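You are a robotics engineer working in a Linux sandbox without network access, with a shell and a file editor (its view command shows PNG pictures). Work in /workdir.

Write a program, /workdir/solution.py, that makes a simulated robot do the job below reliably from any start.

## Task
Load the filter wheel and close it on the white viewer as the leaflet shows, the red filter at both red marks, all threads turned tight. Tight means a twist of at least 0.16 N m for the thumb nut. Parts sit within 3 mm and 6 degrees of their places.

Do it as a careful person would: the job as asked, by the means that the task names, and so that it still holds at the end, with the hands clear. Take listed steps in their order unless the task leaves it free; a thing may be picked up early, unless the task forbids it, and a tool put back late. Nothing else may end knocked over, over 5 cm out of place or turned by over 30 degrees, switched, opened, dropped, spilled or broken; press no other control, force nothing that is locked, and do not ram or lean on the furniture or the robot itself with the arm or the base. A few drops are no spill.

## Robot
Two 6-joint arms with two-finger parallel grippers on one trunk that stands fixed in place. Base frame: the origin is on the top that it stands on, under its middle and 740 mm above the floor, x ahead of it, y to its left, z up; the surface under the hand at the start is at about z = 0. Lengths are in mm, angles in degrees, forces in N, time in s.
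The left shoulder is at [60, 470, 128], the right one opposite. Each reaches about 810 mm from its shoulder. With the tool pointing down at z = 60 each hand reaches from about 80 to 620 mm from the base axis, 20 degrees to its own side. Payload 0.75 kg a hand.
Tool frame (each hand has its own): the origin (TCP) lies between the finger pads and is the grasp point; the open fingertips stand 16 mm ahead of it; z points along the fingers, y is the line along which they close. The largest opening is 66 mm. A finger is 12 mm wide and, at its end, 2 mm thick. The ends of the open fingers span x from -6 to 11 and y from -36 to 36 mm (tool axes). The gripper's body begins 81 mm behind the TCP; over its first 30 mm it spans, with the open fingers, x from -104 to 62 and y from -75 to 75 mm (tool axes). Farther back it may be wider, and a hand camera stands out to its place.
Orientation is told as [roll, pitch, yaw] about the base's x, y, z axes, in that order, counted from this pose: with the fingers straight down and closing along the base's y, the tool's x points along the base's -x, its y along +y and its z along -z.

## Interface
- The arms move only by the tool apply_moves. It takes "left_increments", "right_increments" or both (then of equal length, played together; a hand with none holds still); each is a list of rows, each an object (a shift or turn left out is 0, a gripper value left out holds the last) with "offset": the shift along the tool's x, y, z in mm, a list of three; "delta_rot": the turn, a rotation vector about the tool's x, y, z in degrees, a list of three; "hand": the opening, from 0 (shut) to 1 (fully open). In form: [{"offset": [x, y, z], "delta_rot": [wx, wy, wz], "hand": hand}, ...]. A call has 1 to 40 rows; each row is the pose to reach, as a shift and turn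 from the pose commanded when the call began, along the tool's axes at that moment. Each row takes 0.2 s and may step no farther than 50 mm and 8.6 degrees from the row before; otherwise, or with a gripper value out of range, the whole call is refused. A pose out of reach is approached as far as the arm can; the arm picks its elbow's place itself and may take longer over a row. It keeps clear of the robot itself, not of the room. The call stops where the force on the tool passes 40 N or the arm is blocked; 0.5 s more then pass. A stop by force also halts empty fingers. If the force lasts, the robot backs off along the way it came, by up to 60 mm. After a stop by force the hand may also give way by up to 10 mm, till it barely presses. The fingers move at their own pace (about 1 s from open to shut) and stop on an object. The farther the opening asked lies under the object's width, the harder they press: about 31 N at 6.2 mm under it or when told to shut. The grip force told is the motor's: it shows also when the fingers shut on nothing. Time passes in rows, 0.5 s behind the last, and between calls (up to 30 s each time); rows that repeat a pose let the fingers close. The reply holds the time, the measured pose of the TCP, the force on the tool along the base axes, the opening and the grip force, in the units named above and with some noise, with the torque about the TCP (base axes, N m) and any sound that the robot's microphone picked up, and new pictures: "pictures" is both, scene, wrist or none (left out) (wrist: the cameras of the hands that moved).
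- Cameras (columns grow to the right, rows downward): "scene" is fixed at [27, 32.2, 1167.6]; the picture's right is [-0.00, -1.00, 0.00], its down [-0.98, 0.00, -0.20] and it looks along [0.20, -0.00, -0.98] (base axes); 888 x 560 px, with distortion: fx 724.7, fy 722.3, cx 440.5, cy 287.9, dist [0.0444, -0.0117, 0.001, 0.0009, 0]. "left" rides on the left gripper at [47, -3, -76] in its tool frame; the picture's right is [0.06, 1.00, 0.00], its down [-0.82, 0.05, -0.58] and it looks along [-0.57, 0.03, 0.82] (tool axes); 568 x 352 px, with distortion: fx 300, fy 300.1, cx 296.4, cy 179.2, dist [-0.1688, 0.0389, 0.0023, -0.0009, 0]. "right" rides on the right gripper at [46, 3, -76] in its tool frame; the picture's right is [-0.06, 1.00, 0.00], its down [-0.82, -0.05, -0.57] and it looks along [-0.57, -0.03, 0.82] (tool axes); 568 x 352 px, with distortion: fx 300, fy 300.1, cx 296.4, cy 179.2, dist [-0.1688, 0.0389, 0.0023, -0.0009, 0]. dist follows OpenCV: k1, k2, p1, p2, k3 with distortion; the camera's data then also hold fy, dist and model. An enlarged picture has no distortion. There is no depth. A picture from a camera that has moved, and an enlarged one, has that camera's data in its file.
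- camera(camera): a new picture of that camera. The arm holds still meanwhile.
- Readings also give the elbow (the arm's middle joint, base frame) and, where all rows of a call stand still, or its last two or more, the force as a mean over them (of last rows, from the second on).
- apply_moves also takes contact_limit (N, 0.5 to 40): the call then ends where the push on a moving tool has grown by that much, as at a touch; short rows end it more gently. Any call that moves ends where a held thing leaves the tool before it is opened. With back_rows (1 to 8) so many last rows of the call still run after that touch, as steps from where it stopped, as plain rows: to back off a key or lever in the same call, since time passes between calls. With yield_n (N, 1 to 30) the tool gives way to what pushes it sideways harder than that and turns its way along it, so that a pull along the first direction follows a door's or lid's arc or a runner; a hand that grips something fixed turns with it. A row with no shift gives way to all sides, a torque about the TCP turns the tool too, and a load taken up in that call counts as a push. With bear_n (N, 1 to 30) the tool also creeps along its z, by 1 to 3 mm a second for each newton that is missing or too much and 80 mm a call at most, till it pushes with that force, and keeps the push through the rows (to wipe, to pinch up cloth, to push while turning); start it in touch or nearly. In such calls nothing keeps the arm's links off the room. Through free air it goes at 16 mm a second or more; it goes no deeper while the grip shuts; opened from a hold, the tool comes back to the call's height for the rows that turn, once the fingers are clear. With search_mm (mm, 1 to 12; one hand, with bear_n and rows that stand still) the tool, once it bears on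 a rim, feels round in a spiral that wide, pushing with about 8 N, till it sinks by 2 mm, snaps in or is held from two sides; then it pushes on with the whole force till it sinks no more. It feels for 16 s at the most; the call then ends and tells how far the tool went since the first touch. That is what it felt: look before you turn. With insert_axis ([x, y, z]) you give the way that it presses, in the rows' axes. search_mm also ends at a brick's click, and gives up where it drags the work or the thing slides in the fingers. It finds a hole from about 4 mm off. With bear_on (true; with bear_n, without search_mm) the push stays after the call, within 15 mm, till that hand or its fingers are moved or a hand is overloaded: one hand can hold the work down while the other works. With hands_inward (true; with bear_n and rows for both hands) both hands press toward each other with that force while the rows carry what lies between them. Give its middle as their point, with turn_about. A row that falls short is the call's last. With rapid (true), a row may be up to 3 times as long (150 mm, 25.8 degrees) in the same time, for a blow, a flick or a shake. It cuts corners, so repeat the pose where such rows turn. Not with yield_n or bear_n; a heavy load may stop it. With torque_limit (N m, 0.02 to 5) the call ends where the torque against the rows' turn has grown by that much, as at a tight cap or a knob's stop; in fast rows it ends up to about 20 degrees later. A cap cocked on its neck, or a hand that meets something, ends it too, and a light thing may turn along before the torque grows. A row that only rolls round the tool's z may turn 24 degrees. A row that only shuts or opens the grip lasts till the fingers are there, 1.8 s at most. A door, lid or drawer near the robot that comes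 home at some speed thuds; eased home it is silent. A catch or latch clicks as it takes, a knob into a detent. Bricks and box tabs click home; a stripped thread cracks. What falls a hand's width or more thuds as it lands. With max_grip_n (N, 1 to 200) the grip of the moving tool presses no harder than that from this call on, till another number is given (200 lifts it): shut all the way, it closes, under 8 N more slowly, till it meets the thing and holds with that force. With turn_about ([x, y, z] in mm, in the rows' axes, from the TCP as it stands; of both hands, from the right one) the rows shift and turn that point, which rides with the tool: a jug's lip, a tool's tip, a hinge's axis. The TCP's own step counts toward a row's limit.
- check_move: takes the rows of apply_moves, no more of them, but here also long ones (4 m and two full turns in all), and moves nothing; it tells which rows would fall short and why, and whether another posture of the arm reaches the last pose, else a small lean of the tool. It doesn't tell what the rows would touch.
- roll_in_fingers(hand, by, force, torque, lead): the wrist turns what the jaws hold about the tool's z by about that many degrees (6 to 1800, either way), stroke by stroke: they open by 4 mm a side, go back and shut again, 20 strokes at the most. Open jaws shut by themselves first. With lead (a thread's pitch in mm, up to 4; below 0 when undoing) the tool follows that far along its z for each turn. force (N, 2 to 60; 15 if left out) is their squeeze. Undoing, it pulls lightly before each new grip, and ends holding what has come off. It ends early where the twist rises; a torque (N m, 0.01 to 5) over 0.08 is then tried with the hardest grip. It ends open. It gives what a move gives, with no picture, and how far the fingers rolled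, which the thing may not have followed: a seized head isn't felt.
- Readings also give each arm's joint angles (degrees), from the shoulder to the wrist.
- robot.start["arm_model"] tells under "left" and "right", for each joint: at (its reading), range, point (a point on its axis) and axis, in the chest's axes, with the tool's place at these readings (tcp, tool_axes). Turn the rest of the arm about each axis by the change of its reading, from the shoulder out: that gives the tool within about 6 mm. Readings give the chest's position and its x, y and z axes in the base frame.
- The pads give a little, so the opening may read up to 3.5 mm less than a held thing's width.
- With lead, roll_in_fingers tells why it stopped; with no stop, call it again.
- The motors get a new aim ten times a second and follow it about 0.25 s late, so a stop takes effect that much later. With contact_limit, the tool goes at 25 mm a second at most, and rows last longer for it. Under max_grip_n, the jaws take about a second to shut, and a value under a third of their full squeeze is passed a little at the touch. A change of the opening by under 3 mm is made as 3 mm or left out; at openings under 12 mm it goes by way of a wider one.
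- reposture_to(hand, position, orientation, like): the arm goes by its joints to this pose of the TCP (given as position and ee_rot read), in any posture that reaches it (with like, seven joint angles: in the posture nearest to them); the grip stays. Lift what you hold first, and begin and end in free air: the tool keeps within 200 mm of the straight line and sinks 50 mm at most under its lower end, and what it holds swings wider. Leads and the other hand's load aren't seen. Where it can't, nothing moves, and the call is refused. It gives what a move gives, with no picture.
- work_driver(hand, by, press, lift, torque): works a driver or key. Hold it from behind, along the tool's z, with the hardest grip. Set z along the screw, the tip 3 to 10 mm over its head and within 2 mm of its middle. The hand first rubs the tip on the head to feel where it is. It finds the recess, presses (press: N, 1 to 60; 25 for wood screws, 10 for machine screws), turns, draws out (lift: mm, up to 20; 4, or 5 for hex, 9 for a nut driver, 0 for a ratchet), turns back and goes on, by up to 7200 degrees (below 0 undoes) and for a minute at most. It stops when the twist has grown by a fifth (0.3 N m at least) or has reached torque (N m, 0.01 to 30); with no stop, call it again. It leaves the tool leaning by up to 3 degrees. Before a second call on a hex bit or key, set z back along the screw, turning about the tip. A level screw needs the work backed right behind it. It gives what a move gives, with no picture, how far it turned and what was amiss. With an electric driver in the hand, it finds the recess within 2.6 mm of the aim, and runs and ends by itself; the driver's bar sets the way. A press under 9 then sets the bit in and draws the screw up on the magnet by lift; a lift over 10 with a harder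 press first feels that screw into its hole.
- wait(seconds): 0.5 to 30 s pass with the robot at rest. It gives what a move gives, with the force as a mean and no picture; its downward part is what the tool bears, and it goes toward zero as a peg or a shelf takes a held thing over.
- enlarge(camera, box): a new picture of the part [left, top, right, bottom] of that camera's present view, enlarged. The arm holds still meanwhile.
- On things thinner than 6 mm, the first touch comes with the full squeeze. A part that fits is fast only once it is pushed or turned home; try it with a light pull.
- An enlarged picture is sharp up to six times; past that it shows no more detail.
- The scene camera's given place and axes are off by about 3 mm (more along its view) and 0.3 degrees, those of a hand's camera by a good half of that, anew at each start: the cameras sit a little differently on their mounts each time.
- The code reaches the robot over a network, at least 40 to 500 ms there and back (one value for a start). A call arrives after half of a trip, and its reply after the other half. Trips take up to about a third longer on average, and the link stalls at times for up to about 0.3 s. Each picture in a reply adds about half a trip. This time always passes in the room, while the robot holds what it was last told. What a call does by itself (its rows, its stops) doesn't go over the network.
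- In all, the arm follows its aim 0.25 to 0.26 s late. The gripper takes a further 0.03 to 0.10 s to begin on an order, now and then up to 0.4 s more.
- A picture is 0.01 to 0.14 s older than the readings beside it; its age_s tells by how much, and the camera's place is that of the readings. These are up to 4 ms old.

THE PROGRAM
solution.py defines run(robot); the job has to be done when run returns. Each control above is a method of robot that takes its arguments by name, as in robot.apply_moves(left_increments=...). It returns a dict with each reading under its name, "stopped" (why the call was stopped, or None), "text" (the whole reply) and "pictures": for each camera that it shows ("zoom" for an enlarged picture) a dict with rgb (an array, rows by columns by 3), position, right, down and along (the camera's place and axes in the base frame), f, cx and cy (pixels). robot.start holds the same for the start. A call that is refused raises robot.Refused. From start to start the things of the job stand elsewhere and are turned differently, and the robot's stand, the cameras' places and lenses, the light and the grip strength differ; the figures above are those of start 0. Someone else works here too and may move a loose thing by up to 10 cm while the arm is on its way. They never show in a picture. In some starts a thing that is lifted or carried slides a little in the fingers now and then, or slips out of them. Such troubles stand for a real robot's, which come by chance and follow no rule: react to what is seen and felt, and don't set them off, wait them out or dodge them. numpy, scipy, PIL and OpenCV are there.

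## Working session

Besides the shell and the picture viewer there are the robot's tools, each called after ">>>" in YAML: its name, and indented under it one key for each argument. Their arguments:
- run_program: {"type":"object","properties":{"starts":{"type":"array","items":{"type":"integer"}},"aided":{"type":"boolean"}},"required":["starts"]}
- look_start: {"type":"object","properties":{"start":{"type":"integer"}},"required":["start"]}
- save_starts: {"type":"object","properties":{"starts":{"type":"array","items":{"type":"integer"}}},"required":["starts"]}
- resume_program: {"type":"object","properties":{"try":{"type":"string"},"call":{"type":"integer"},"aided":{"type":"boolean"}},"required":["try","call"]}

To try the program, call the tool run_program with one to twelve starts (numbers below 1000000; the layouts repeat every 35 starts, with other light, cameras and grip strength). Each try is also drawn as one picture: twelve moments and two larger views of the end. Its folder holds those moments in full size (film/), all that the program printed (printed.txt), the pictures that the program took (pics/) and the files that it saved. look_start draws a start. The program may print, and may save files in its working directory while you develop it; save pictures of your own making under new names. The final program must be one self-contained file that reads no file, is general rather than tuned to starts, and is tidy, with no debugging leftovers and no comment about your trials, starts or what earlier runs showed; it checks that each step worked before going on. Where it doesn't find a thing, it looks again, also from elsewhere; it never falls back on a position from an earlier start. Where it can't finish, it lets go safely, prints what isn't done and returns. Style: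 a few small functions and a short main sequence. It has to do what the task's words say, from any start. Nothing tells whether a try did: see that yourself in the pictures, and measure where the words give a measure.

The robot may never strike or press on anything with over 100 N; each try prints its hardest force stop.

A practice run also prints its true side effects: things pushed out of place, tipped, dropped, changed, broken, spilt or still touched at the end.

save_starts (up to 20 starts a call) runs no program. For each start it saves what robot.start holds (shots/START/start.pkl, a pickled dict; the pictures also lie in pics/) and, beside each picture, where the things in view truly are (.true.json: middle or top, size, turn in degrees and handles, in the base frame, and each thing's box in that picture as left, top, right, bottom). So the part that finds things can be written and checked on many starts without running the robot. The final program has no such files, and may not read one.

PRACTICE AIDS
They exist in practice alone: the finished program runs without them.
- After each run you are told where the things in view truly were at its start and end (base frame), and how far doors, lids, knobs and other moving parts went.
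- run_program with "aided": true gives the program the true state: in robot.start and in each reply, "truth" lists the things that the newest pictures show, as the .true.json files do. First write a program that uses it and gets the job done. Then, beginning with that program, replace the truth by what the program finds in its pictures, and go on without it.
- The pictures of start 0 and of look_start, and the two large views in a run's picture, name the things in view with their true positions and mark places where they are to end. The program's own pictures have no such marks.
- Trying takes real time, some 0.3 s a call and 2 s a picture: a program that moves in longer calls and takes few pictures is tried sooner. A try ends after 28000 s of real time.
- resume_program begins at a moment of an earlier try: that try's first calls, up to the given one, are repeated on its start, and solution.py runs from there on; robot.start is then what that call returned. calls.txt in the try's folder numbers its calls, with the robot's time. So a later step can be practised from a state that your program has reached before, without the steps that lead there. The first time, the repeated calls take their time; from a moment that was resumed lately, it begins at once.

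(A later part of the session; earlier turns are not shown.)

```bash
cd /workdir && cat src/e_view.py src/f_world.py
```

```text
# -------------------------------------------------------------------- seeing

class View:
    """A picture freed of distortion; camera(state) gives the pose it was taken from."""

    def __init__(self, picture, camera, arm=None):
        self.camera, self.maps = camera, {}
        lens = np.array([[picture["f"], 0, picture["cx"]], [0, picture.get("fy", picture["f"]), picture["cy"]], [0, 0, 1]])
        margin = 40
        self.focal, self.centre = lens.diagonal()[:2], lens[:2, 2] + margin
        rgb = picture["rgb"].astype(np.float32)
        self.size = np.array(rgb.shape[1::-1]) + 2 * margin
        grid = cv2.initUndistortRectifyMap(lens, np.array(picture.get("dist", [0.] * 5)), None,
                                           lens + np.outer([margin, margin, 0], [0, 0, 1]), tuple(self.size), cv2.CV_32FC1)
        self.rgb = cv2.remap(rgb, *grid, cv2.INTER_CUBIC, borderMode=cv2.BORDER_REPLICATE).clip(0, 255)
        free = cv2.remap(np.ones(rgb.shape[:2], np.uint8), *grid, cv2.INTER_NEAREST)
        free[[0, -1]] = free[:, [0, -1]] = 0
        for side in (-1, 1) if arm else ():
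            corners = finger(arm.width, (0, 71)) * [1, side, 1]
            corners = self.project(apply(inv(camera(arm.belief.x)) @ arm.frame(), corners))
            cv2.fillConvexPoly(free, cv2.convexHull(corners.astype(np.int32)), 0)
        self.free = cv2.erode(free, np.ones((7, 7))) > 0
        self.rgb = cv2.GaussianBlur(self.rgb, (0, 0), .6)
        lit = self.rgb[self.free & (self.rgb.min(2) > 60) & (np.ptp(self.rgb, axis=2) < 50)]
        grey = np.median(lit, 0) if len(lit) else np.full(3, 150, np.float32)
        self.hsv, self.brightness = cv2.cvtColor(self.rgb * (150 / grey), cv2.COLOR_RGB2HSV), self.rgb.mean(2)

    def project(self, X):
        return X[..., :2] / np.maximum(X[..., 2:], 1) * self.focal + self.centre

    def at(self, image, u):
        u = np.clip(u + .5, 0, self.size - 1).astype(int)
        return image[u[..., 1], u[..., 0]]

    def tint(self, hue):
        """The strength of a colour at each pixel; without a hue, the brightness."""
        if hue is None:
            return self.brightness
        if hue not in self.maps:
            near = np.exp(-(wrap(self.hsv[..., 0] - hue) / (30 if hue > 90 else 14)) ** 4)
            self.maps[hue] = self.hsv[..., 1] * self.hsv[..., 2] * near
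        return self.maps[hue]

    def slopes(self, shape):
        """The direction in which brightness, or the shape's colour, grows at each pixel."""
        key = shape.hue, shape.faint
        if key not in self.maps:
            level = cv2.GaussianBlur(np.log(self.tint(shape.hue) + 25), (0, 0), 1.1)
            slope = np.stack(np.gradient(level)[::-1], -1)
            self.maps[key] = slope * (self.free / (radial(slope) + shape.faint / 2))[..., None]
        return self.maps[key]

    def suits(self, shape, T):
        """Whether a colourless part is as dark, or as light, as it should be."""
        rim = shape.key[self.outline(T, shape.key)[2], :3] * [.9, .9, 1]
        _, saturation, value = self.at(self.hsv, self.project(apply(T, rim))).T
        return shape.hue is not None or np.median(saturation * value) < 22 and (np.median(value) < 75) == shape.dark

    def red_dot(self, T):
        """By how much the wheel is truly turned from the pose T; None if its dot doesn't show."""
        u = self.project(apply(T, np.c_[SIX * 75.5, [9] * 6]))
        red = self.at(self.tint(HUES["red"]) * self.free, u)
        return 60 * red.argmax() if red.max() > max(15, 3 * np.sort(red)[-2]) else None

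    def outline(self, T, edges):
        """Pixels of edge samples, their outward normals, and whether their side shows."""
        X, along = apply(T, edges[:, :3]), rotate(T, edges[:, 3:6])
        along = along[..., :2] * X[..., 2:] - X[..., :2] * along[..., 2:]
        normal = along[..., ::-1] * [-1, 1] / (radial(along)[..., None] + 1e-9)
        outward = rotate(T, np.cross(edges[:, 3:6], [0, 0, 1]))
        return self.project(X), normal, (outward * X).sum(-1) * edges[:, 7] <= 0

    def facing(self, T, edges):
        """The edge samples whose side shows, thinned out to some pixels apart."""
        u, _, shows = self.outline(T, edges)
        marks = np.r_[0, radial(np.diff(u, axis=0)).clip(0, 3).cumsum()] // 3
        return edges[shows & (np.diff(marks, prepend=-1) > 0)]

    def visible(self, T, edges, solids):
        """The edge samples that are in the picture and behind none of the (pose, shape) solids."""
        edges = self.facing(T, edges)
        edges = edges[self.at(self.free, self.project(apply(T, edges[:, :3])))]
        for place, shape in solids:
            X, eye = apply(inv(place) @ T, edges[:, :3]), inv(place)[:3, 3]
            rise = np.linspace(.4, shape.top - .4, min(shape.top, 50)) - X[:, 2:]
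            rays = X[:, None] + (rise / (eye[2] - X[:, 2:]))[..., None] * (eye - X)[:, None]
            edges = edges[~((rise > .7) & shape.solid(rays)).any(1)]
        return edges

    def score(self, shape, edges, poses):
        """How well the picture's slopes follow the edges at each of the poses."""
        scores = []
        for some in np.array_split(poses, len(poses) // 1000 + 1):
            u, normal, shows = self.outline(some, edges)
            agree = (self.at(self.slopes(shape), u) * normal).sum(-1)
            agree = np.where(edges[:, 6], agree * edges[:, 6], abs(agree)).clip(0)
            scores.append((agree * agree * agree * shows).sum(-1) / (shows.sum(-1) + 1))
        return np.concatenate(scores)

    def trace(self, shape, edges, T, reach):
        """Points of the picture's edges within reach (pixels) of the samples, their normals, and which exist."""
        u, normal, _ = self.outline(T, edges)
        steps = np.arange(-reach - 2, reach + 2.1, .5)
        lines = [u[:, None] + steps[:, None] * normal[:, None] + normal[:, None, ::-1] * [k, -k] for k in (-1, 0, 1)]
        rgb, level = (np.mean([cv2.remap(image, line, None, cv2.INTER_LINEAR) for line in np.float32(lines)], 0)
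                      for image in (self.rgb, self.tint(shape.hue)))
        change, rise = (2 * gaussian_filter1d(profile, 1, axis=1, order=1) for profile in (rgb, level))
        slope = np.where(edges[:, 6:7], rise * edges[:, 6:7], np.sqrt((change ** 2).mean(2)))
        peaks = (slope >= np.roll(slope, 1, 1)) & (slope > np.roll(slope, -1, 1)) & (abs(steps) <= reach)
        peaks &= (slope > shape.faint * (rgb.mean(2) + 25) / 2) & (level > 6)
        i, j = np.arange(len(u)), (peaks * slope * np.exp(-(steps / reach) ** 2)).argmax(1)
        a, b, c = slope[i, j - 1], slope[i, j], slope[i, j + 1]
        shift = steps[j] + .25 * (a - c) / np.minimum(a - 2 * b + c, -1e-6)
        return u + shift[:, None] * normal, normal, peaks[i, j]


@dataclass
class Fit:
    pose: np.ndarray
    weight: np.ndarray   # information matrix
    share: float         # of the visible edge samples, those that the picture bears out
    whole: float         # the same of all that face the camera
    score: float
    surprise: float      # squared distance from the expected pose, in standard deviations
    blur: float          # how uncertain the edges' places were beforehand, in pixels

    def merit(self):
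        return self.share - self.surprise / 150


def home_in(view, shape, edges, start, spread):
    """The best scoring pose around start, from ever tighter clouds of trial poses."""
    random = np.random.default_rng(0)
    root = np.linalg.cholesky(spread)
    best = np.zeros((1, 6))
    for scale, count in ((1.4, 1500), (.4, 500), (.15, 300)):
        trials = np.vstack([best, np.resize(best, (count, 6)) + scale * random.normal(size=(count, 6))])
        scores = view.score(shape, edges, start @ motion(trials @ root.T)) - .003 * (trials ** 2).sum(1)
        best = trials[np.argsort(-scores)[:12]]
    return start @ motion(root @ best[0])


def fit(view, thing, others, expected, covariance, spread):
    """Fit a thing's edges to the picture, near its expected pose in the camera's frame."""
    shape, prior = thing.shape, inv(covariance + FIT_NOISE)
    edges = view.visible(expected, thing.edges, others + [(expected, shape)])
    if len(edges) < 20:
        return None
    T = home_in(view, shape, edges[::len(edges) // 100 + 1], expected, spread + FIT_NOISE)
    for reach in (5, 3, 2, 1.5):
        if reach > 2:
            edges = view.visible(T, thing.edges, others + [(T, shape)])
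        if len(edges) < 20:
            return None
        points, normal, found = view.trace(shape, edges, T, reach)
        for _ in range(3):
            near = T @ motion(np.eye(7, 6, -1) * .01)
            misses = ((view.project(apply(near, edges[:, :3])) - points) * normal).sum(-1)
            miss, J = misses[0], (misses[1:] - misses[0]) * 100
            trust = found / (1 + (miss * 3 / reach) ** 2) ** 2
            weight = (J * trust) @ J.T
            T = T @ motion(-inv(weight + prior) @ (J @ (trust * miss) + prior @ twist(inv(expected) @ T)))
    off, good = twist(inv(expected) @ T), found & (abs(miss) < 1 + .15 * view.focal[0] / T[2, 3])
    return Fit(T, weight, good.mean(), good.sum() / len(view.facing(T, thing.edges)),
               view.score(shape, edges, T[None])[0], off @ prior @ off, np.sqrt((covariance @ J * J).sum(0).mean()))


TABLE = np.mgrid[-60:660:2.5, -660:660:2.5, 0:1].reshape(3, -1).T
TOP = np.mgrid[-90:91:2.5, -90:91:2.5, 0:1].reshape(3, -1).T
SCENE_ERRORS = (6, 6, 8, .3, .3, .3)


class World:
    """The arms, the things and how pictures tell where they are."""

    def __init__(self, start):
        self.belief = belief = Belief()
        self.arms = [Arm(belief, start, side) for side in ("left", "right")]
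        self.scene = belief.block(SCENE_ERRORS)
        shapes = dict(leaflet=LEAFLET, viewer=VIEWER, wheel=WHEEL, cover=COVER, **FILTERS, nut=NUT)
        self.things = {name: Thing(belief, name, shape) for name, shape in shapes.items()}

    def known(self, but=None):
        return [thing for thing in self.things.values() if not thing.root().lost and thing is not but]

    def lost(self):
        return [thing for thing in self.things.values() if thing.lost]

    def hand_view(self, arm, picture):
        return View(picture, arm.camera, arm)

    def scene_view(self, picture):
        axes = np.eye(4)
        axes[:3, :3] = Rotation.from_matrix(np.transpose([picture[k] for k in ("right", "down", "along")])).as_matrix()
        return View(picture, lambda x: pose(*picture["position"]) @ motion(x[..., self.scene]) @ axes)

    def match(self, view, thing, roughly=None):
        """Fit a thing where it is believed to be; roughly bounds how far from there it is sought."""
        T, _, C = self.belief.predict(lambda x: inv(view.camera(x)) @ thing.frame(x))
        eye = inv(view.camera(self.belief.x))
        others = [(eye @ t.frame(), t.shape) for t in self.known(but=thing)]
        return fit(view, thing, others, T, C, C if roughly is None else inv(inv(C) + np.diag(1 / np.square(roughly))))

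    def accept(self, view, thing, result):
        self.belief.update(lambda x: inv(view.camera(x)) @ thing.frame(x), result.pose, result.weight)

    def track(self, view, thing, aimed=False):
        """True if the thing is about where it is believed to be, False if not, None if the picture doesn't tell.

        A glimpse of a thing whose place is vague is easily mistaken, so it counts only if the camera was aimed at it.
        """
        result = self.match(view, thing)
        if result is None or result.blur > 5 and result.whole < .3 and result.share > .55 and not aimed:
            return None
        if (result.share < .8 or result.surprise > 15) and self.face(thing) is thing:
            before = self.belief.P.copy()
            thing.jolt()
            shifted = self.match(view, thing)
            if (shifted and shifted.share > .68 and shifted.merit() > result.merit() + .15
                    and (shifted.whole > .25 or thing.held())):
                result = shifted
            else:
                self.belief.P = before
        if result.share < np.interp(result.blur, (2, 6), (.42, .65)) or result.surprise > 40:
            return False
        self.accept(view, thing, result)
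        return True

    def review(self, view, within=2000, aim=None):
        """Track the known things within a distance from the camera: the one aimed at first, then the big and near."""
        eye = view.camera(self.belief.x)[:3, 3]
        away = {thing: norm(thing.frame()[:3, 3] - eye) for thing in self.known()}
        order = sorted(away, key=lambda t: (t is not aim, self.face(t) is not t, away[t] / min(t.shape.radius, 80)))
        return {thing: self.track(view, thing, thing is aim) if away[thing] < within else None for thing in order}

    def doubt(self, arm):
        """Forget what was learnt of an arm's errors, as a mistaken edge may have spoilt it."""
        for block, sigma in (arm.offsets, OFFSETS), (arm.flex, FLEX), (arm.drift, DRIFT), (self.scene, SCENE_ERRORS):
            self.belief.fade(block, 0, sigma)
        for thing in self.known():
            if not thing.parent:
                thing.loosen((5, 5, 0, 0, 0, 1))

    def search(self, view):
        for thing in self.lost():
            self.seek(view, thing)

    def face(self, thing):
        """The topmost disc that lies on a thing, or else the thing itself."""
        discs = [disc for disc in (self.things["wheel"], self.things["cover"]) if disc.parent is thing]
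        return self.face(discs[0]) if discs else thing

    def marks(self, thing):
        """The shape by which a thing is sought: the rim of the disc that covers it, or else its own."""
        disc = self.face(thing)
        if disc is thing:
            return thing.shape
        key = disc.shape.key + np.eye(8)[2] * (inv(thing.frame()) @ disc.frame())[2, 3]
        return replace(thing.shape, key=key, faint=disc.shape.faint, pivot=0, period=80)

    def candidates(self, view, thing, shape, spots):
        """The likeliest poses of a thing at any of these spots."""
        eye = inv(view.camera(self.belief.x))
        X = apply(eye @ pose(z=shape.key[:, 2].mean()), spots)
        spots = spots[view.at(view.free, view.project(X)) & (X[:, 2] > 50)]
        spots = spots[(room(self, spots) > 0) | (spots[:, 2] > 0)]
        turns = heading(thing.place) + np.resize([0, 3, -3, 6, -6, 9, -9], len(spots))
        poses = pose(*spots.T, rz=turns) @ pose(-shape.pivot)
        scores = view.score(shape, shape.key[::len(shape.key) // 70 + 1], eye @ poses)
        places = []
        while len(places) < 4 and scores.max(initial=0) > .15:
            turned = pose(shape.pivot, rz=np.arange(-shape.period, shape.period + 1, 3) / 2) @ pose(-shape.pivot)
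            turned = poses[scores.argmax()] @ turned
            places.append(turned[view.score(shape, shape.more[::3], eye @ turned).argmax()])
            scores[radial(spots - spots[scores.argmax()]) < 15] = -1
        return places

    def guesses(self, view, thing, marks):
        """Where a lost thing may be: on the table or, if it fell, in its seat or on top of a broad thing."""
        guesses = [(None, place, ANYWHERE) for place in self.candidates(view, thing, marks, TABLE)]
        for below in self.known() if thing.fell else ():
            if below is thing.seat[0]:
                guesses.append((*thing.seat, ASKEW))
            if below.shape.period:
                half, radius, top = below.shape.blocks[0]
                spots = apply(below.frame(), TOP[radial((abs(TOP) - half).clip(0)) <= radius] + [0, 0, top])
                places = self.candidates(view, thing, marks, spots)
                guesses += [(below, inv(below.frame()) @ place, FALLEN) for place in places]
        return guesses

    def seek(self, view, thing):
        """Look for a lost thing in a picture."""
        last, marks, results = thing.place, self.marks(thing), []
        size, least = 2 + thing.shape.radius / 25, .45 if marks is thing.shape else .3
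        for guess in self.guesses(view, thing, marks):
            thing.put(*guess)
            result = self.match(view, thing, (size, size, 99, 99, 99, 4))
            if result and result.share > .68 and result.whole > least and result.score > .3 and result.surprise < 25:
                turn = view.red_dot(result.pose) if thing.shape is WHEEL else 0
                if turn is not None and view.suits(thing.shape, result.pose):
                    results.append((result.whole * result.score, len(results), guess, turn, result))
        if not results:
            thing.parent, thing.place, thing.lost = None, last, True
            return
        *_, (parent, place, sigma), turn, result = max(results)
        thing.put(parent, place, sigma)
        self.accept(view, thing, result)
        if turn:
            thing.put(parent, thing.local() @ pose(rz=turn), sigma)
            self.track(view, thing)
```

```bash
cd /workdir && cat src/g_plan.py src/h_job.py
```

```text
# ------------------------------------------------------------------ planning

@dataclass
class Handling:
    height: float        # of the fingertips over the part's bottom
    width: float         # between the fingers
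    grip_step: int       # turn between the ways to grip it
    seat_step: int       # turn between the ways it fits
    entry: float         # height over its seat at which it meets its guide
    home: float          # height over its seat under which it is safely in
    play: float = 3.5    # how far beside its seat it may seem to be when it is in
    lead: float = 0      # length of the guide's thin end, over the entry
    most_tilt: int = 30  # of the hand that sets it in
    leeway: float = 11   # by how much the fingers open to let it go
    offset: float = 0    # of its axis from the tool's, which a part that is to be turned must not have


HANDLING = dict(wheel=Handling(14, 28, 60, 360, 33, 6, lead=12), cover=Handling(7, 44, 10, 60, 11, 5, leeway=20),
                nut=Handling(8.5, 30, 10, 10, 2.5, 1.4, play=1.4, most_tilt=0, leeway=30),
                **{colour: Handling(6.5, 40, 10, 10, 5, 3.5, offset=PAD) for colour in HUES})
CARRY = 108          # height of the fingertips, or of a held part's bottom, that clears the viewer's post
# Corners of a hand's body in the tool frame: of the fingers' rail, the camera, the block opposite and the wrist.
BODY = [(22, 78, -57), (-22, 78, -57), (22, 45, -57), (62, 16, -62), (62, 16, -90), (-85, 23, -81), (-104, 23, -110),
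        (35, 35, -120), (-35, 35, -120), (35, 35, -180), (-35, 35, -180)]
# Points of a hand, and how far the robot keeps them from the foot of its arm.
KEPT_OFF = np.array([[0, 0, -128, 205], [0, 33, -57, 170], [0, -33, -57, 170]])
STEEPEST = 50        # tilt of a hand, which keeps its camera off the table
TOO_COSTLY = 25


@dataclass
class Way:
    cost: float
    arm: Arm
    grip: np.ndarray     # the tool's pose in the part's frame


def grip_pose(how, yaw, tilt):
    """The tool's pose in a part's frame; tilt leans the fingertips toward the direction yaw.

    A leaning finger grips nearer to its lower corner, which keeps that corner off the ground.
    """
    offset = np.interp(tilt, (0, 30, 45), (how.offset, PAD + 3.5, PAD + 6.5))
    return pose(z=how.height, rz=yaw) @ pose(ry=-tilt) @ DOWN @ pose(-offset, z=-TIP)


def raised(tool, rise):
    return pose(z=rise) @ tool


def headroom(tool):
    return np.maximum(CARRY + 20 - tool[..., 2, 3], 25)


def hovering(tool):
    """The pose straight above a tool pose at which the hand is clear of everything."""
    return raised(tool, headroom(tool))


def overlook(tool):
    """A pose above a tool pose, and so far back that the camera sees what the fingers are going to."""
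    rise = headroom(tool)
    back = 30 - rise * radial(tool[..., :3, 2]) / tool[..., 2, 2]
    return pose(-back * tool[..., 1, 1], back * tool[..., 0, 1], rise) @ tool


def hand_points(width):
    """Points on the hand in the tool frame, and the room that each should have."""
    fingers = finger(width, (0, 8, 20, 35, 60))[1::2]
    half, wanted = np.vstack([fingers, BODY]), np.r_[1 + .2 * (TIP - fingers[:, 2]), np.full(len(BODY), 12)]
    return np.vstack([half, half * [1, -1, 1]]), np.tile(wanted, 2)


def room(world, X, but=()):
    """How far the points X are from the camera's stand, the arms' feet and the things."""
    def from_block(P, half, radius, top):
        return np.maximum(radial((abs(P[..., :2]) - half).clip(0)) - radius, P[..., 2] - top)

    gaps = [from_block(X, 0, 52, 70), from_block(X, 0, 32, 900)]
    for arm in world.arms:
        gaps += [from_block(X - arm.base, 0, 105, -105), from_block(X - arm.base, 0, 55, 40)]
    for thing in world.known():
        if thing not in but and not thing.held():
            P = apply(inv(thing.frame()), X)
            gaps += [from_block(P, *block) for block in thing.shape.blocks]
            if thing.shape is LEAFLET:
                gaps.append(np.max([.5 * P[..., 2] - .87 * P[..., 0], abs(P[..., 1]) - 210, P[..., 2] - 265], 0) - 8)
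    return np.min(gaps, 0)


def costs_at(world, arm, thing, tool):
    """Costs of holding a thing with the tool at these poses, and of coming from above; endless if out of reach."""
    tools = np.array([tool, hovering(tool), overlook(tool)])
    q = arm.aim(tools)
    points, wanted = hand_points(HANDLING[thing.name].width + 12)
    gap = (room(world, apply(tools, points), but=[thing]) - wanted).min(-1)
    foot = (norm(apply(arm.forward(q), KEPT_OFF[:, :3]) - arm.base * [1, 1, 0], axis=-1) - KEPT_OFF[:, 3]).min(-1)
    spare = (np.minimum(q - LOWEST[arm.side], HIGHEST[arm.side] - q) * [3, 1, 1, 1, 1, 1]).min(-1)
    costs = (2 * np.exp(-gap / 2) + 20 * np.exp(-foot / 6) + 6 * np.exp(-spare / 12)
             + (q[..., 5] / 120) ** 2 + (q[..., 3] / 40) ** 2)
    for balked in arm.balked:
        costs += 15 * np.exp(-(((q - balked) / [10, 10, 15, 25, 15, 30]) ** 2).sum(-1))
    return np.where(spare > 0, costs, np.inf).max(0)


def plan(world, thing, start, seat, most_tilt=STEEPEST, arms=None):
    """The best way to take a thing from the pose start to the pose seat."""
    how = HANDLING[thing.name]
    yaws, turns = np.arange(0, 36, how.grip_step // 10), np.arange(0, 36, how.seat_step // 10)
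    tilts, ways = np.arange(0, most_tilt + 1, 5)[:, None], []
    grips = grip_pose(how, np.arange(36) * 10, tilts)
    for arm in arms or world.arms:
        take, leave = (costs_at(world, arm, thing, frame @ grips) for frame in (start, seat))
        costs = take[:, yaws] + leave[:, (yaws[:, None] + turns) % 36].min(-1) + (tilts / 15) ** 2
        ways.append(Way(costs.min(), arm, grips[:, yaws].reshape(-1, 4, 4)[costs.argmin()]))
    return min(ways, key=lambda way: way.cost)


def best_turn(world, thing, seat):
    """The cost of setting a held thing in a seat, and the turn in it that suits the arm best."""
    turns = pose(rz=np.arange(0, 360, HANDLING[thing.name].seat_step))
    costs = costs_at(world, thing.parent, thing, seat @ turns @ inv(thing.local()))
    return costs.min(), turns[costs.argmin()]


def waystation(world, thing, seat):
    """A free place on the table where a thing can be set down to be gripped anew for its seat."""
    def cost(place):
        there = best_turn(world, thing, place)[0] if thing.held() else plan(world, thing, thing.frame(), place).cost
        return there + min(plan(world, thing, place, seat, HANDLING[thing.name].most_tilt).cost, 1000)

    spots = np.mgrid[120:480:60, -420:421:60, 0:1].reshape(3, -1).T
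    gaps = room(world, spots, but=[thing])
    spots = spots[gaps >= min(thing.shape.radius + 25, gaps.max())]
    turns = (0, 90, -90) if thing.shape is WHEEL else (0,)
    return min((pose(*spot, rz=heading(seat) + turn) for spot in spots for turn in turns), key=cost)


# -------------------------------------------------------------------- moving

TUCKED = np.array([0, -5, 95, 0, 85, 0])
# Hand poses to look round from: bearing from the shoulder toward the middle, distance, height, tilt, turn.
PARKED = (-25, 240, 300, -12, 0)
LOOKOUTS = [(-45, 240, 300, -12, 0), (-10, 200, 200, -25, 0), (55, 240, 300, -12, 0), (35, 200, 200, -25, 0),
            (62, 240, 300, -12, 50), (60, 360, 300, 0, 0), (0, 360, 300, 0, 0), (30, 360, 300, 0, 0)]


class Robot:
    """Moves and looks, keeping the world up to date."""

    def __init__(self, robot):
        self.robot, self.world = robot, World(robot.start)

    def call(self, control, **arguments):
        reply = getattr(self.robot, control)(**arguments)
        for arm in self.world.arms:
            if arm.side + "_position" in reply:
                arm.read(reply)
            if arm.side + "_increments" in arguments and reply["stopped"]:
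                arm.slack = -SAG * arm.load(arm.q)
        return reply

    def move(self, paths, pace=.7, pressing=False, **options):
        """Lead each arm through its list of joint readings."""
        plans = {arm: arm.rows(path, pace) for arm, path in paths.items()}
        count = max(map(len, plans.values()))
        for first in range(0, count, 40):
            increments = {}
            for arm, steps in plans.items():
                steps = [steps[min(i, len(steps) - 1)] for i in range(first, min(first + 40, count))]
                rows = twist(inv(arm.command(arm.q, arm.slack)) @ arm.command(*np.transpose(steps, (1, 0, 2))))
                increments[arm.side + "_increments"] = [
                    dict(offset=row[:3].tolist(), delta_rot=row[3:].tolist(), hand=arm.opening / 66) for row in rows]
            reply = self.call("apply_moves", **increments, **options)
            for arm, steps in plans.items():
                q, arm.slack = steps[min(first + 39, len(steps) - 1)]
                if pressing and not reply["stopped"]:
                    arm.slack = arm.slack + q - arm.q
            if reply["stopped"]:
                raise Trouble("a move was stopped: " + reply["stopped"])

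    def grip(self, arm, opening, force=200):
        arm.opening = opening
        self.call("apply_moves", **{arm.side + "_increments": [dict(hand=opening / 66)] * 2}, max_grip_n=force)

    def roll(self, arm, angle, step=20, **options):
        """Turn the tool about its own axis; two rows at the end let the readings come to rest."""
        angles = [*np.linspace(0, angle, int(abs(angle) / step) + 2)[1:], angle, angle]
        rows = [dict(delta_rot=[0, 0, float(a)]) for a in angles]
        return self.call("apply_moves", **{arm.side + "_increments": rows}, **options)

    def route(self, arm, goal):
        """Joint readings that lead to a tool pose; the arm draws in on its way as far as is needed."""
        points = hand_points(arm.opening)[0]
        for thing in self.world.known():
            if thing.parent is arm:
                points = np.vstack([points, apply(thing.local(), circle(thing.shape.radius, 0, 0, spacing=20)[:, :3])])
        end, routes = arm.aim(goal), []
        for share in (0, .2, .4, .7, 1):
            path = [q + share * (TUCKED - q) * [0, 1, 1, 1, 1, 0] for q in (arm.q, end) if share] + [end]
            along = np.concatenate([np.linspace(a, b, 25) for a, b in zip([arm.q] + path, path)])
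            gaps = room(self.world, apply(arm.frame(q=along), points)).min(-1)
            routes.append((min(gaps.min(), gaps[0] - 3, gaps[-1] - 3, 15) - 2 * share, share, path))
        return max(routes)[2]

    def travel(self, arm, *goals):
        """Go round whatever is in the way to the first tool pose, and straight on to the others."""
        self.move({arm: self.route(arm, goals[0]) + [arm.aim(goal) for goal in goals[1:]]})

    def rise(self, arm, by=None, then=()):
        """Straight up, by default until the hand is clear of everything, and then on to other poses."""
        tool = arm.frame()
        goals = [raised(tool, (by or headroom(tool)) * share / 3) for share in (1, 2, 3)]
        self.move({arm: [arm.aim(goal) for goal in (*goals, *then)]})

    def settle(self, arm, goal, tolerance):
        """Bring the tool to its goal, in as many small moves as friction calls for. True if it gets there."""
        for _ in range(5):
            if (abs(twist(inv(goal) @ arm.frame())) < tolerance).all():
                return True
            self.move({arm: [arm.nudge(goal, np.eye(4))]})
        if (abs(twist(inv(goal) @ arm.frame())) < 2 * np.array(tolerance)).all():
            return True
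        arm.balked.append(arm.aim(goal))
        return False

    def look(self, arm, aim=None, within=300):
        """Take a picture with a hand's camera and fit what it shows. Tells what track() said of each thing."""
        view = self.world.hand_view(arm, self.call("camera", camera=arm.side)["pictures"][arm.side])
        self.world.belief.fade(arm.drift, 1, DRIFT / 4)
        return view, self.world.review(view, within, aim)

    def scene_views(self):
        picture = self.call("camera", camera="scene")["pictures"]["scene"]
        whole = self.world.scene_view(picture)
        yield whole
        eye = inv(whole.camera(self.world.belief.x))
        for x, y in np.mgrid[140:441:300, -400:401:400].reshape(2, -1).T:
            corners = whole.project(apply(eye, [x, y, 0] + np.array([[a, b, 0] for a in (-230, 230) for b in (-280, 280)])))
            corners = (corners - whole.centre + [picture["cx"], picture["cy"]]).clip(0, picture["rgb"].shape[1::-1])
            if np.ptp(corners, axis=0).min() > 40:
                box = np.r_[corners.min(0), corners.max(0)].astype(int).tolist()
                yield self.world.scene_view(self.call("enlarge", camera="scene", box=box)["pictures"]["zoom"])

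    @staticmethod
    def lookout(arm, bearing, distance, height, tilt, turn):
        inward = -np.sign(arm.base[1])
        place = pose(*arm.base[:2], rz=inward * bearing) @ pose(distance, 0, height, rz=inward * turn)
        return place @ pose(ry=-tilt) @ DOWN

    def looks_round(self):
        """Views from all cameras, with the hands at one lookout after the other."""
        for number, spot in enumerate(LOOKOUTS):
            self.move({arm: self.route(arm, self.lookout(arm, *spot)) for arm in self.world.arms})
            for view in self.scene_views() if number % 2 == 0 else ():
                self.world.review(view)
                yield view
            for arm in self.world.arms:
                yield self.look(arm, within=2000)[0]

    def survey(self, *things):
        """Look round until the places of these things are known. True if they are."""
        views = self.looks_round()
        while any(thing and thing.root().lost for thing in things):
            view = next(views, None)
            if view is None:
                return False
            self.world.search(view)
        return True

    def find(self, *things):
        if not self.survey(*things):
            raise Trouble("not found: " + ", ".join(thing.name for thing in self.world.lost()))

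    def make_way(self, busy=None):
        """Swing the idle arms away from the middle."""
        for arm in self.world.arms:
            if arm is not busy and abs(arm.q[0]) > 30:
                self.travel(arm, self.lookout(arm, *PARKED))
```

```bash
cd /workdir && cat src/i_steps.py src/z_debug.py
```

```text
# ---------------------------------------------------------- handling the parts

def confirm(robot, arm, thing):
    """Check that a thing is where it is believed to be; if it is not, seek it in the same picture."""
    world, root, face = robot.world, thing.root(), robot.world.face(thing)
    root.loosen((1, 1, 0, 0, 0, .5))
    view, seen = robot.look(arm, face)
    if not seen[face]:
        missing = face if face.fell or seen[world.face(root)] else root
        missing.lose()
        if missing.losses > (3 if any(seen.values()) else 1):
            world.doubt(arm)
        world.search(view)
    return bool(seen[face])


def sight(robot, arm, thing, tool):
    """Look at a thing from a tool pose. False if it turns out to be elsewhere."""
    robot.make_way(arm)
    robot.travel(arm, tool)
    return confirm(robot, arm, thing)


def approach(robot, arm, thing, grip):
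    """Bring the open fingers round a thing. False if that doesn't work out."""
    how = HANDLING[thing.name]
    arm.opening = how.width + (12 if thing.parent else 16)
    tool, above = thing.frame() @ grip, thing.shape.top - how.height + 14
    robot.travel(arm, hovering(tool), raised(tool, above))
    if confirm(robot, arm, thing) and robot.settle(arm, raised(thing.frame() @ grip, above), (2, 2, 5, 2, 2, 2)):
        robot.move({arm: [arm.nudge(raised(thing.frame() @ grip, 1), np.eye(4))]})
        if confirm(robot, arm, thing) and robot.settle(arm, thing.frame() @ grip, (1.5, 2, 1.5, 2, 2, 2)):
            return True
    robot.rise(arm)
    return False


def reach_for(robot, thing, best_way):
    """Bring a hand round a thing in the way that best_way(arms) tells. Tells that arm, or None if it failed."""
    way = best_way(robot.world.arms)
    if sight(robot, way.arm, thing, overlook(thing.frame() @ way.grip)):
        way = best_way([way.arm])
        if way.cost < 4 * TOO_COSTLY and approach(robot, way.arm, thing, way.grip):
            return way.arm
    return None


def clasp(robot, arm, thing, force=200):
    robot.grip(arm, 0, force)
    if abs(arm.width - HANDLING[thing.name].width + 1.5) > 4:
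        raise Trouble(f"the fingers closed to {arm.width:.0f} mm, which is not the {thing.name}'s width")


def let_go(robot, arm, thing):
    """Stop pressing, and open the fingers."""
    how = HANDLING[thing.name]
    robot.move({arm: [arm.q]})
    robot.grip(arm, how.width + how.leeway)


def check_hold(robot, arm, thing, parent=None):
    """Look how a thing sits in the fingers. True if its parent, too, is where it is believed to be."""
    thing.loosen((.3, .3, .2, .7, .7, .5))
    if parent and parent.shape is WHEEL:
        parent.loosen((0, 0, 0, 0, 0, 1))
    seen = robot.look(arm, thing)[1]
    if arm.width < HANDLING[thing.name].width - 6 or parent and not seen[thing]:
        raise Trouble(f"the {thing.name} slipped in the fingers")
    return not parent or seen[robot.world.face(parent)] is not False


def pick_up(robot, arm, thing):
    clasp(robot, arm, thing)
    held = inv(arm.frame()) @ thing.frame()
    held[1, 3] -= (held @ [0, 0, HANDLING[thing.name].height, 1])[1]
    thing.put(arm, held, (1.5, 1.5, .8, 2, 2, 2))
    robot.rise(arm, 20)
    check_hold(robot, arm, thing)
    robot.rise(arm, max(CARRY - thing.frame()[2, 3], 10))


def fetch(robot, thing, parent, place):
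    """Pick a thing up so that it can go to its place, setting it down on the way if one grip won't do."""
    world, how = robot.world, HANDLING[thing.name]

    def best_way(arms):
        return plan(world, thing, thing.frame(), frame_of(parent) @ place, how.most_tilt if parent else STEEPEST, arms)

    for _ in range(6):
        robot.find(thing, parent)
        way = best_way(world.arms)
        if parent and way.cost > TOO_COSTLY:
            spot = waystation(world, thing, parent.frame() @ place)
            fetch(robot, thing, None, spot)
            put_aside(robot, thing, spot)
            continue
        if parent and thing.shape is WHEEL:
            # The wheel will hide the viewer from the hand, so the hand looks at the viewer first.
            if not all(sight(robot, way.arm, parent, over(parent.frame() @ place @ way.grip))
                       for over in (overlook, lambda tool: raised(tool, how.entry + how.lead + 15))):
                continue
        arm = reach_for(robot, thing, best_way)
        if arm:
            return pick_up(robot, arm, thing)
    raise Trouble(f"the {thing.name} could not be picked up")


def frame_of(parent):
    return parent.frame() if parent else np.eye(4)


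def misfit(thing, seat):
    """How far a thing is beside its seat, and how high the highest point of its underside is over it."""
    T = inv(seat) @ thing.frame()
    return radial(T[:3, 3]), T[2, 3] + thing.shape.radius * radial(T[2])


def carry(robot, thing, parent, place):
    """Carry a held thing to just over its place. Tells that place, turned to suit the arm."""
    world, arm, how = robot.world, thing.parent, HANDLING[thing.name]
    for _ in range(4):
        robot.find(parent)
        cost, turn = best_turn(world, thing, frame_of(parent) @ place)
        if cost > 4 * TOO_COSTLY:
            break
        tool = frame_of(parent) @ place @ turn @ inv(thing.local())
        if parent and thing.shape is not WHEEL and not sight(robot, arm, parent, overlook(tool)):
            continue
        tool = frame_of(parent) @ place @ turn @ inv(thing.local())
        clear = how.entry + how.lead if parent else 0
        robot.travel(arm, raised(tool, max(headroom(tool), clear + 20)), raised(tool, clear + 8))
        return place @ turn
    raise Trouble(f"the {thing.name} cannot be brought to its place")


def line_up(robot, thing, parent, place):
    """Poise a held thing so that the shoulder alone takes it into its guide. Tells the joint readings there.

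    One joint that moves by itself keeps its course, however friction makes it stick and slip.
    """
    arm, how, shoulder = thing.parent, HANDLING[thing.name], np.arange(6) == SHOULDER
    for attempt in range(16):
        if (attempt % 4 == 0 or attempt == 1) and not check_hold(robot, arm, thing, parent):
            return None
        entry = parent.frame() @ place @ pose(z=how.entry)
        q = arm.nearest(entry, thing.local(), np.arange(6) != ELBOW)
        poised = np.where(shoulder, q, arm.q)
        best, miss, now = twist(inv(entry) @ arm.frame(q=np.array([q, poised, arm.q])) @ thing.local())
        if not 3 < now[2] - how.lead < 16 or radial(best[3:]) > 1.5:
            robot.move({arm: [arm.aim(entry @ pose(z=how.lead + 8) @ inv(thing.local()))]})
        elif radial(miss) > .45 + .04 * attempt or abs(miss[5]) > 1.5:
            robot.move({arm: [np.where(shoulder, arm.q, q)]})
        else:
            break
    return poised


def circling(arm, thing, seat, radius):
    """Joint readings that lead a held thing once round the seat's axis and onto it, without shoulder or elbow."""
    free, now = ~np.isin(np.arange(6), (SHOULDER, ELBOW)), inv(seat) @ thing.frame()
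    offsets = [*circle(radius, 0, 0, spacing=radius * .75)[:, :2], (0, 0)] if radius else [(0, 0)]
    return [arm.nearest(seat @ pose(*(offset - now[:2, 3])) @ now, thing.local(), free) for offset in offsets]


def lower(robot, thing, parent, place, poised):
    """Lower a held thing into its seat, with little force; where it catches, circle it. True if it is seen to be in."""
    arm, how, radii = thing.parent, HANDLING[thing.name], [4, 3, 2, 0]
    down = np.eye(6)[SHOULDER]
    down /= arm.frame(q=poised)[2, 3] - arm.frame(q=poised + down)[2, 3]
    path = [poised + 9 * down]
    for _ in range(8):
        robot.move({arm: path}, pressing=True)
        robot.world.belief.fade(arm.drift, 1, DRIFT)
        check_hold(robot, arm, thing, parent)
        seat = parent.frame() @ place
        beside, over = misfit(thing, seat)
        if over < how.home or beside > 3.5 or not radii:
            break
        height = (inv(seat) @ thing.frame())[2, 3]
        if height < how.entry - 3:
            path = [arm.aim(seat @ pose(z=max(height - 15, -8)) @ inv(thing.local()))]
        else:
            path = [q + 7 * down for q in circling(arm, thing, seat, radii.pop())]
    return over < how.home and beside < how.play


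def set_in(robot, thing, parent, place):
    """Carry a held thing to a place on its parent and lower it there. Tells that place as it was turned."""
    for _ in range(4):
        place = carry(robot, thing, parent, place)
        poised = line_up(robot, thing, parent, place)
        if poised is not None and lower(robot, thing, parent, place, poised):
            return place
        robot.rise(thing.parent)
    raise Trouble(f"the {thing.name} does not go into its place")


def release(robot, thing, parent, place):
    """Let a thing go at its place, draw back and look at it. True if it is seen."""
    arm = thing.parent
    let_go(robot, arm, thing)
    thing.put(parent, place, (1, 1, 1, 50 / thing.shape.radius, 50 / thing.shape.radius, 2))
    robot.rise(arm, then=[overlook(arm.frame())])
    if parent and parent.shape is WHEEL:
        parent.loosen((0, 0, 0, 0, 0, 3))
    return confirm(robot, arm, thing)


def seated(thing, parent, place):
    """True if a thing was last seen to sit in its place on its parent; it is then taken to stay there."""
    if thing.parent is not parent:
        return False
    beside, over = misfit(thing, parent.frame() @ place)
    if beside > 2 or over > 3:
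        return False
    thing.put(parent, place @ pose(rz=heading(inv(place) @ thing.local())), (.3, .3, .3, .3, .3, .5))
    thing.fell = False
    return True


def put_aside(robot, thing, place):
    """Put a held thing down on the table."""
    arm = thing.parent
    place = carry(robot, thing, None, place)
    for _ in range(4):
        robot.move({arm: [arm.aim(place @ pose(z=-3) @ inv(thing.local()))]}, pressing=True)
        if thing.frame()[2, 3] < 2:
            break
    if release(robot, thing, None, pose(*thing.frame()[:2, 3], rz=heading(thing.frame()))):
        thing.put(None, pose(*thing.frame()[:2, 3], rz=heading(thing.frame())), (2, 2, .3, .1, .1, 2))


def recover(robot, thing, seat):
    """Free the hands after trouble: set the thing down if it is still held, or else give up its place as unknown."""
    how = HANDLING[thing.name]
    try:
        if thing.held() and thing.parent.width > how.width - 6:
            robot.rise(thing.parent)
            put_aside(robot, thing, waystation(robot.world, thing, seat))
    except Trouble:
        pass
    for arm in robot.world.arms:
        if arm.opening == 0:
            robot.grip(arm, min(max(arm.width, how.width) + how.leeway, 66))
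            if thing.held():
                thing.lose()
        if arm.frame()[2, 3] < CARRY:
            robot.rise(arm)


def turn_to_mark(robot, disc, viewer, period, tolerance):
    """Turn the wheel, or the cover on it, until it is square with the viewer's red mark."""
    def best_way(arms):
        return plan(robot.world, disc, disc.frame(), disc.frame(), 0, arms)

    def error():
        return wrap(heading(inv(viewer.frame()) @ disc.frame()), period)

    for attempt in range(6):
        robot.find(disc)
        if abs(error()) < tolerance + .2 * attempt:
            return
        try:
            arm = reach_for(robot, disc, best_way)
            if not arm:
                continue
            clasp(robot, arm, disc)
            for _ in range(3):
                disc.loosen((0, 0, 0, 0, 0, 2))
                robot.look(arm, disc)
                if abs(error()) < .4:
                    break
                before = arm.q[5]
                robot.roll(arm, error())
                disc.place = disc.place @ pose(rz=before - arm.q[5])
            let_go(robot, arm, disc)
            robot.rise(arm, then=[overlook(arm.frame())])
            disc.loosen((0, 0, 0, 0, 0, 2))
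            confirm(robot, arm, disc)
        except Trouble:
            recover(robot, disc, disc.frame())
    raise Trouble(f"the {disc.name} could not be turned to the red mark")


# ------------------------------------------------------------------- the nut

STROKE = 150         # the wrist rolls between this angle and its opposite
LEAD = 1.25
NUT_START, NUT_HOME = 85.3, 77.5
TIGHT = .16 + .05 + .055     # N m: the twist asked, the wrist's own friction and a margin


def regrip(robot, arm, nut):
    """Take a new hold on the nut with the wrist turned back."""
    let_go(robot, arm, nut)
    robot.roll(arm, -STROKE - arm.q[5])
    nut.loosen((0, 0, .5, 0, 0, 0))
    if not robot.look(arm)[1][nut]:
        raise Trouble("the nut is not on the post")
    upright = nut.parent.frame() @ pose(z=nut.local()[2, 3])
    grip = grip_pose(HANDLING["nut"], heading(inv(upright) @ arm.frame() @ DOWN), 0)
    if not robot.settle(arm, upright @ grip, (1, 1.5, 2, 1.5, 1.5, 5)):
        raise Trouble("the fingers do not get round the nut")
    clasp(robot, arm, nut, 16)


def run_down(robot, arm, nut):
    """Turn the nut stroke by stroke, with a light grip, until it bears on the cover."""
    for _ in range(14):
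        before = arm.q[5]
        stopped = robot.roll(arm, STROKE - before, 12, torque_limit=.1, max_grip_n=16)["stopped"]
        if arm.width < HANDLING["nut"].width - 6:
            raise Trouble("the nut slipped out of the fingers")
        nut.place = nut.place @ pose(z=(before - arm.q[5]) * LEAD / 360)
        if stopped and nut.local()[2, 3] < NUT_HOME + 1.5 or nut.local()[2, 3] < NUT_HOME - 2:
            return
        regrip(robot, arm, nut)
    raise Trouble("the nut does not run down the thread")


def tighten(robot, arm, nut):
    """Turn the nut on in small steps, with the full grip, until it resists with a safe margin over the twist asked."""
    twists = [0, 0, 0]
    for attempt in range(5):
        if attempt or arm.q[5] > STROKE - 40:
            regrip(robot, arm, nut)
        width = arm.width
        for _ in range(14):
            twists.append(robot.roll(arm, 2.5, max_grip_n=200)[arm.side + "_torque"][2])
            if np.mean(sorted(twists)[-3:]) > TIGHT:
                return
            if arm.width < width - 1.2:
                break
    if max(twists) < TIGHT / 2:
        # It spins freely beside the thread, so it counts as a loose part again.
        nut.put(None, nut.frame(), ASKEW)
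    raise Trouble("the nut does not get tight")


def screw_on(robot, nut, viewer, place):
    """Set the nut on the post, unless it is there, and turn it tight. True if it is then seen to be down."""
    if nut.parent is viewer:
        arm = reach_for(robot, nut, lambda arms: plan(robot.world, nut, nut.frame(), nut.frame(), 0, arms))
        if not arm:
            return False
        clasp(robot, arm, nut, 16)
    else:
        fetch(robot, nut, viewer, place)
        arm = nut.parent
        set_in(robot, nut, viewer, place)
        nut.put(viewer, place, (.3, .3, .5, .5, .5, .01))
    run_down(robot, arm, nut)
    tighten(robot, arm, nut)
    let_go(robot, arm, nut)
    robot.rise(arm, then=[overlook(arm.frame())])
    nut.loosen((0, 0, 1, 0, 0, 0))
    return robot.look(arm)[1][nut] and nut.local()[2, 3] < NUT_HOME + 1.5


# ------------------------------------------------------------------- the job

POCKETS = dict(blue=120, yellow=60, red=0, purple=300, green=240, orange=180)


def install(robot, thing, parent, place):
    """Bring a thing to its place, and start over if something goes wrong."""
    thing.seat = parent, place
    for _ in range(6):
        robot.find(thing, parent)
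        try:
            if thing.shape is NUT:
                if screw_on(robot, thing, parent, place):
                    return
            elif seated(thing, parent, place):
                return
            else:
                fetch(robot, thing, parent, place)
                release(robot, thing, parent, set_in(robot, thing, parent, place))
        except Trouble:
            recover(robot, thing, parent.frame() @ place)
    raise Trouble(f"the {thing.name} could not be put in its place")


def steps(robot):
    """The leaflet's steps: what each brings about, and the call that does it."""
    things = robot.world.things
    viewer, wheel = things["viewer"], things["wheel"]
    yield "the wheel on the viewer", install, wheel, viewer, pose(z=42)
    for colour, angle in POCKETS.items():
        yield f"the {colour} filter in its pocket", install, things[colour], wheel, pose(z=3, rz=angle) @ pose(52)
    yield "the red filter at the viewer's red mark", turn_to_mark, wheel, viewer, 360, 1
    yield "the cover on the wheel", install, things["cover"], wheel, pose(z=18)
    yield "the covered wheel at the red mark", turn_to_mark, things["cover"], viewer, 60, 1.3
    yield "the thumb nut tight", install, things["nut"], viewer, pose(z=NUT_START)


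def run(robot):
    robot = Robot(robot)
    to_do = list(steps(robot))
    try:
        robot.survey(*robot.world.things.values())
        while to_do:
            _, step, *parts = to_do[0]
            step(robot, *parts)
            to_do.pop(0)
    except Trouble as trouble:
        print(f"Stopped, as {trouble}. Not done:", ", ".join(result for result, *_ in to_do))
    robot.make_way()


# ---- development only
import pickle, time, traceback, os
np.set_printoptions(precision=1, suppress=True, linewidth=200)
_log = open('log.txt', 'w'); _S = dict(t=0, n=0, calls=0, depth=0, w=None)
def L(*a): print(f"{_S['t']:.0f} c{_S['calls']}", ' ' * _S['depth'], *a, file=_log, flush=True)
def _state(w):
    return dict(x=w.belief.x.copy(), P=w.belief.P.copy(), arms=[(a.q, a.width, a.slack, a.opening) for a in w.arms],
                things={n: (None if t.parent is None else getattr(t.parent, 'side', None) or t.parent.name, t.place, {k: v for k, v in vars(t).items() if isinstance(v, (bool, int, float))}) for n, t in w.things.items()})
_call = Robot.call
_moves = []
def call(self, control, **kw):
    _S['w'] = self.world
    r = _call(self, control, **kw); _S['t'] = r.get('time_s', _S['t']); _S['calls'] += 1; _S['r'] = r
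    if r.get('truth'): L('TRUTH', ' | '.join(f"{t['name'][:9]} {t['centre']} y{t['yaw']} t{t.get('tilt')}" for t in r['truth'] if np.hypot(*(np.array(t['centre'][:2]) - self.world.things['viewer'].frame()[:2, 3])) < 100))
    if r.get('stopped'): L('STOPPED', r['stopped'])
    for line in r['text'].split('\n'):
        if control == 'roll_in_fingers' or not any(line.startswith(k) for k in ('time_s', 'left_', 'right_', 'chest', 'left joints', 'right joints', 'picture', 'truth')) and line.strip() and control not in ('camera', 'enlarge'): L('TEXT', line[:260])
    return r
Robot.call = call
_move = Robot.move
def move(self, paths, *a, **kw):
    before = {arm: (arm.q, arm.slack) for arm in paths}
    r = _move(self, paths, *a, **kw)
    for arm, p in paths.items():
        _moves.append((arm.side, *before[arm], p[-1], arm.q, len(p), kw.get('pressing', False), _S['t']))
        if VERBOSE: L('mv', arm.side[0], np.round(p[-1] - before[arm][0], 2).tolist(), 'miss', np.round(arm.q - p[-1], 2).tolist(), 'F', _S['r'][arm.side + '_ft_force'])
    return r
Robot.move = move
_View = View.__init__
def vinit(self, picture, camera, arm=None):
    _View(self, picture, camera, arm); _S['n'] += 1; self.n = _S['n']
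    p = dict(picture); p['rgb'] = cv2.imencode('.png', p['rgb'], [cv2.IMWRITE_PNG_COMPRESSION, 1])[1]
    pickle.dump((p, arm and arm.side, _state(_S['w'])), open(f'v{self.n:03d}.pkl', 'wb'))
View.__init__ = vinit
_match = World.match
def match(self, view, thing, roughly=None):
    r = _match(self, view, thing, roughly)
    if r and roughly is None:
        T = inv(view.camera(self.belief.x)) @ thing.frame(); d = twist(inv(T) @ r.pose)
        near = norm(T[:3, 3]) < 260
        _S.setdefault('m', []).append(f"{thing.name[:3]} {r.share:.2f}/{r.surprise:.0f}/w{r.whole:.2f}/b{r.blur:.0f}" + (f" {d}" if near and (thing.held() or thing.shape.radius > 50 or thing.parent is None) else ''))
    return r
World.match = match
_review = World.review
def review(self, view, *a):
    _S['m'] = []; r = _review(self, view, *a); L(f'v{view.n}', ' | '.join(_S['m'])); return r
World.review = review
_doubt = World.doubt
def doubt(self, arm): L('DOUBT', arm.side); _doubt(self, arm)
World.doubt = doubt
_circling = circling
def circling(arm, thing, seat, radius): L('circle', thing.name, radius); return _circling(arm, thing, seat, radius)
_seek = World.seek
def seek(self, view, thing):
    _seek(self, view, thing)
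    if not thing.lost: L(f'v{view.n} found', thing.name, thing.frame()[:3, 3], round(float(heading(thing.frame()))), *(['on', thing.parent.name, 'tilt', round(float(np.degrees(np.arccos(thing.frame()[2, 2]))))] if thing.parent else []))
World.seek = seek
_settle = Robot.settle
def settle(self, arm, goal, *a, **kw):
    c = _S['calls']; r = _settle(self, arm, goal, *a, **kw); L('settle', _S['calls'] - c, twist(inv(goal) @ arm.frame())); return r
Robot.settle = settle
_roll = Robot.roll
def roll_(self, arm, angle, *a, **kw):
    f = arm.q[5]; r = _roll(self, arm, angle, *a, **kw); L('roll', round(float(angle), 1), 'got', round(float(arm.q[5] - f), 1), 'Mz', r[arm.side + '_torque'][2], 'w', arm.width, r[arm.side + '_grip_force'], 'nutz', round(float(_S['w'].things['nut'].local()[2, 3]), 1)); return r
Robot.roll = roll_
_misfit = misfit
def misfit(thing, seat):
    r = _misfit(thing, seat); L('misfit', thing.name, np.array(r), twist(inv(seat) @ thing.frame())); return r
def _wrap(name):
    f = globals()[name]
    def g(*a, **kw):
        L('>', name, *[getattr(x, 'name', None) or x.side for x in a if isinstance(x, (Thing, Arm))]); _S['depth'] += 1
        try: r = f(*a, **kw)
        except Trouble as e: L('TROUBLE', e); raise
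        finally: _S['depth'] -= 1
        if name == 'clasp': L('width', a[1].width, 'q', a[1].q)
        if name == 'line_up': L('<', 'line_up False' if r is None else twist(inv(a[2].frame() @ a[3]) @ a[1].parent.frame(q=r) @ a[1].local()), 'over', round(float((inv(a[2].frame() @ a[3]) @ a[1].frame())[2, 3]), 1))
        elif isinstance(r, (bool, float, np.floating, np.bool_)): L('<', name, r)
        if name in ('install', 'turn_to_mark'): T = _S['w'].things; L('wheelyaw', round(float(wrap(heading(inv(T['viewer'].frame()) @ _S['w'].face(T['wheel']).frame()), 60)), 1))
        return r
    globals()[name] = g
for _n in 'install sight line_up approach clasp pick_up lower let_go carry release seated put_aside screw_on tighten turn_to_mark recover waystation'.split():
    if _n in globals(): _wrap(_n)
_run = run
def run(robot):
    try: _run(robot)
    except Exception: L(traceback.format_exc()); print(traceback.format_exc()[-300:])
    pickle.dump((_moves, {k: v for k, v in robot.start.items() if k != 'pictures'}, _state(_S['w'])), open('end.pkl', 'wb'))
VERBOSE = True
```

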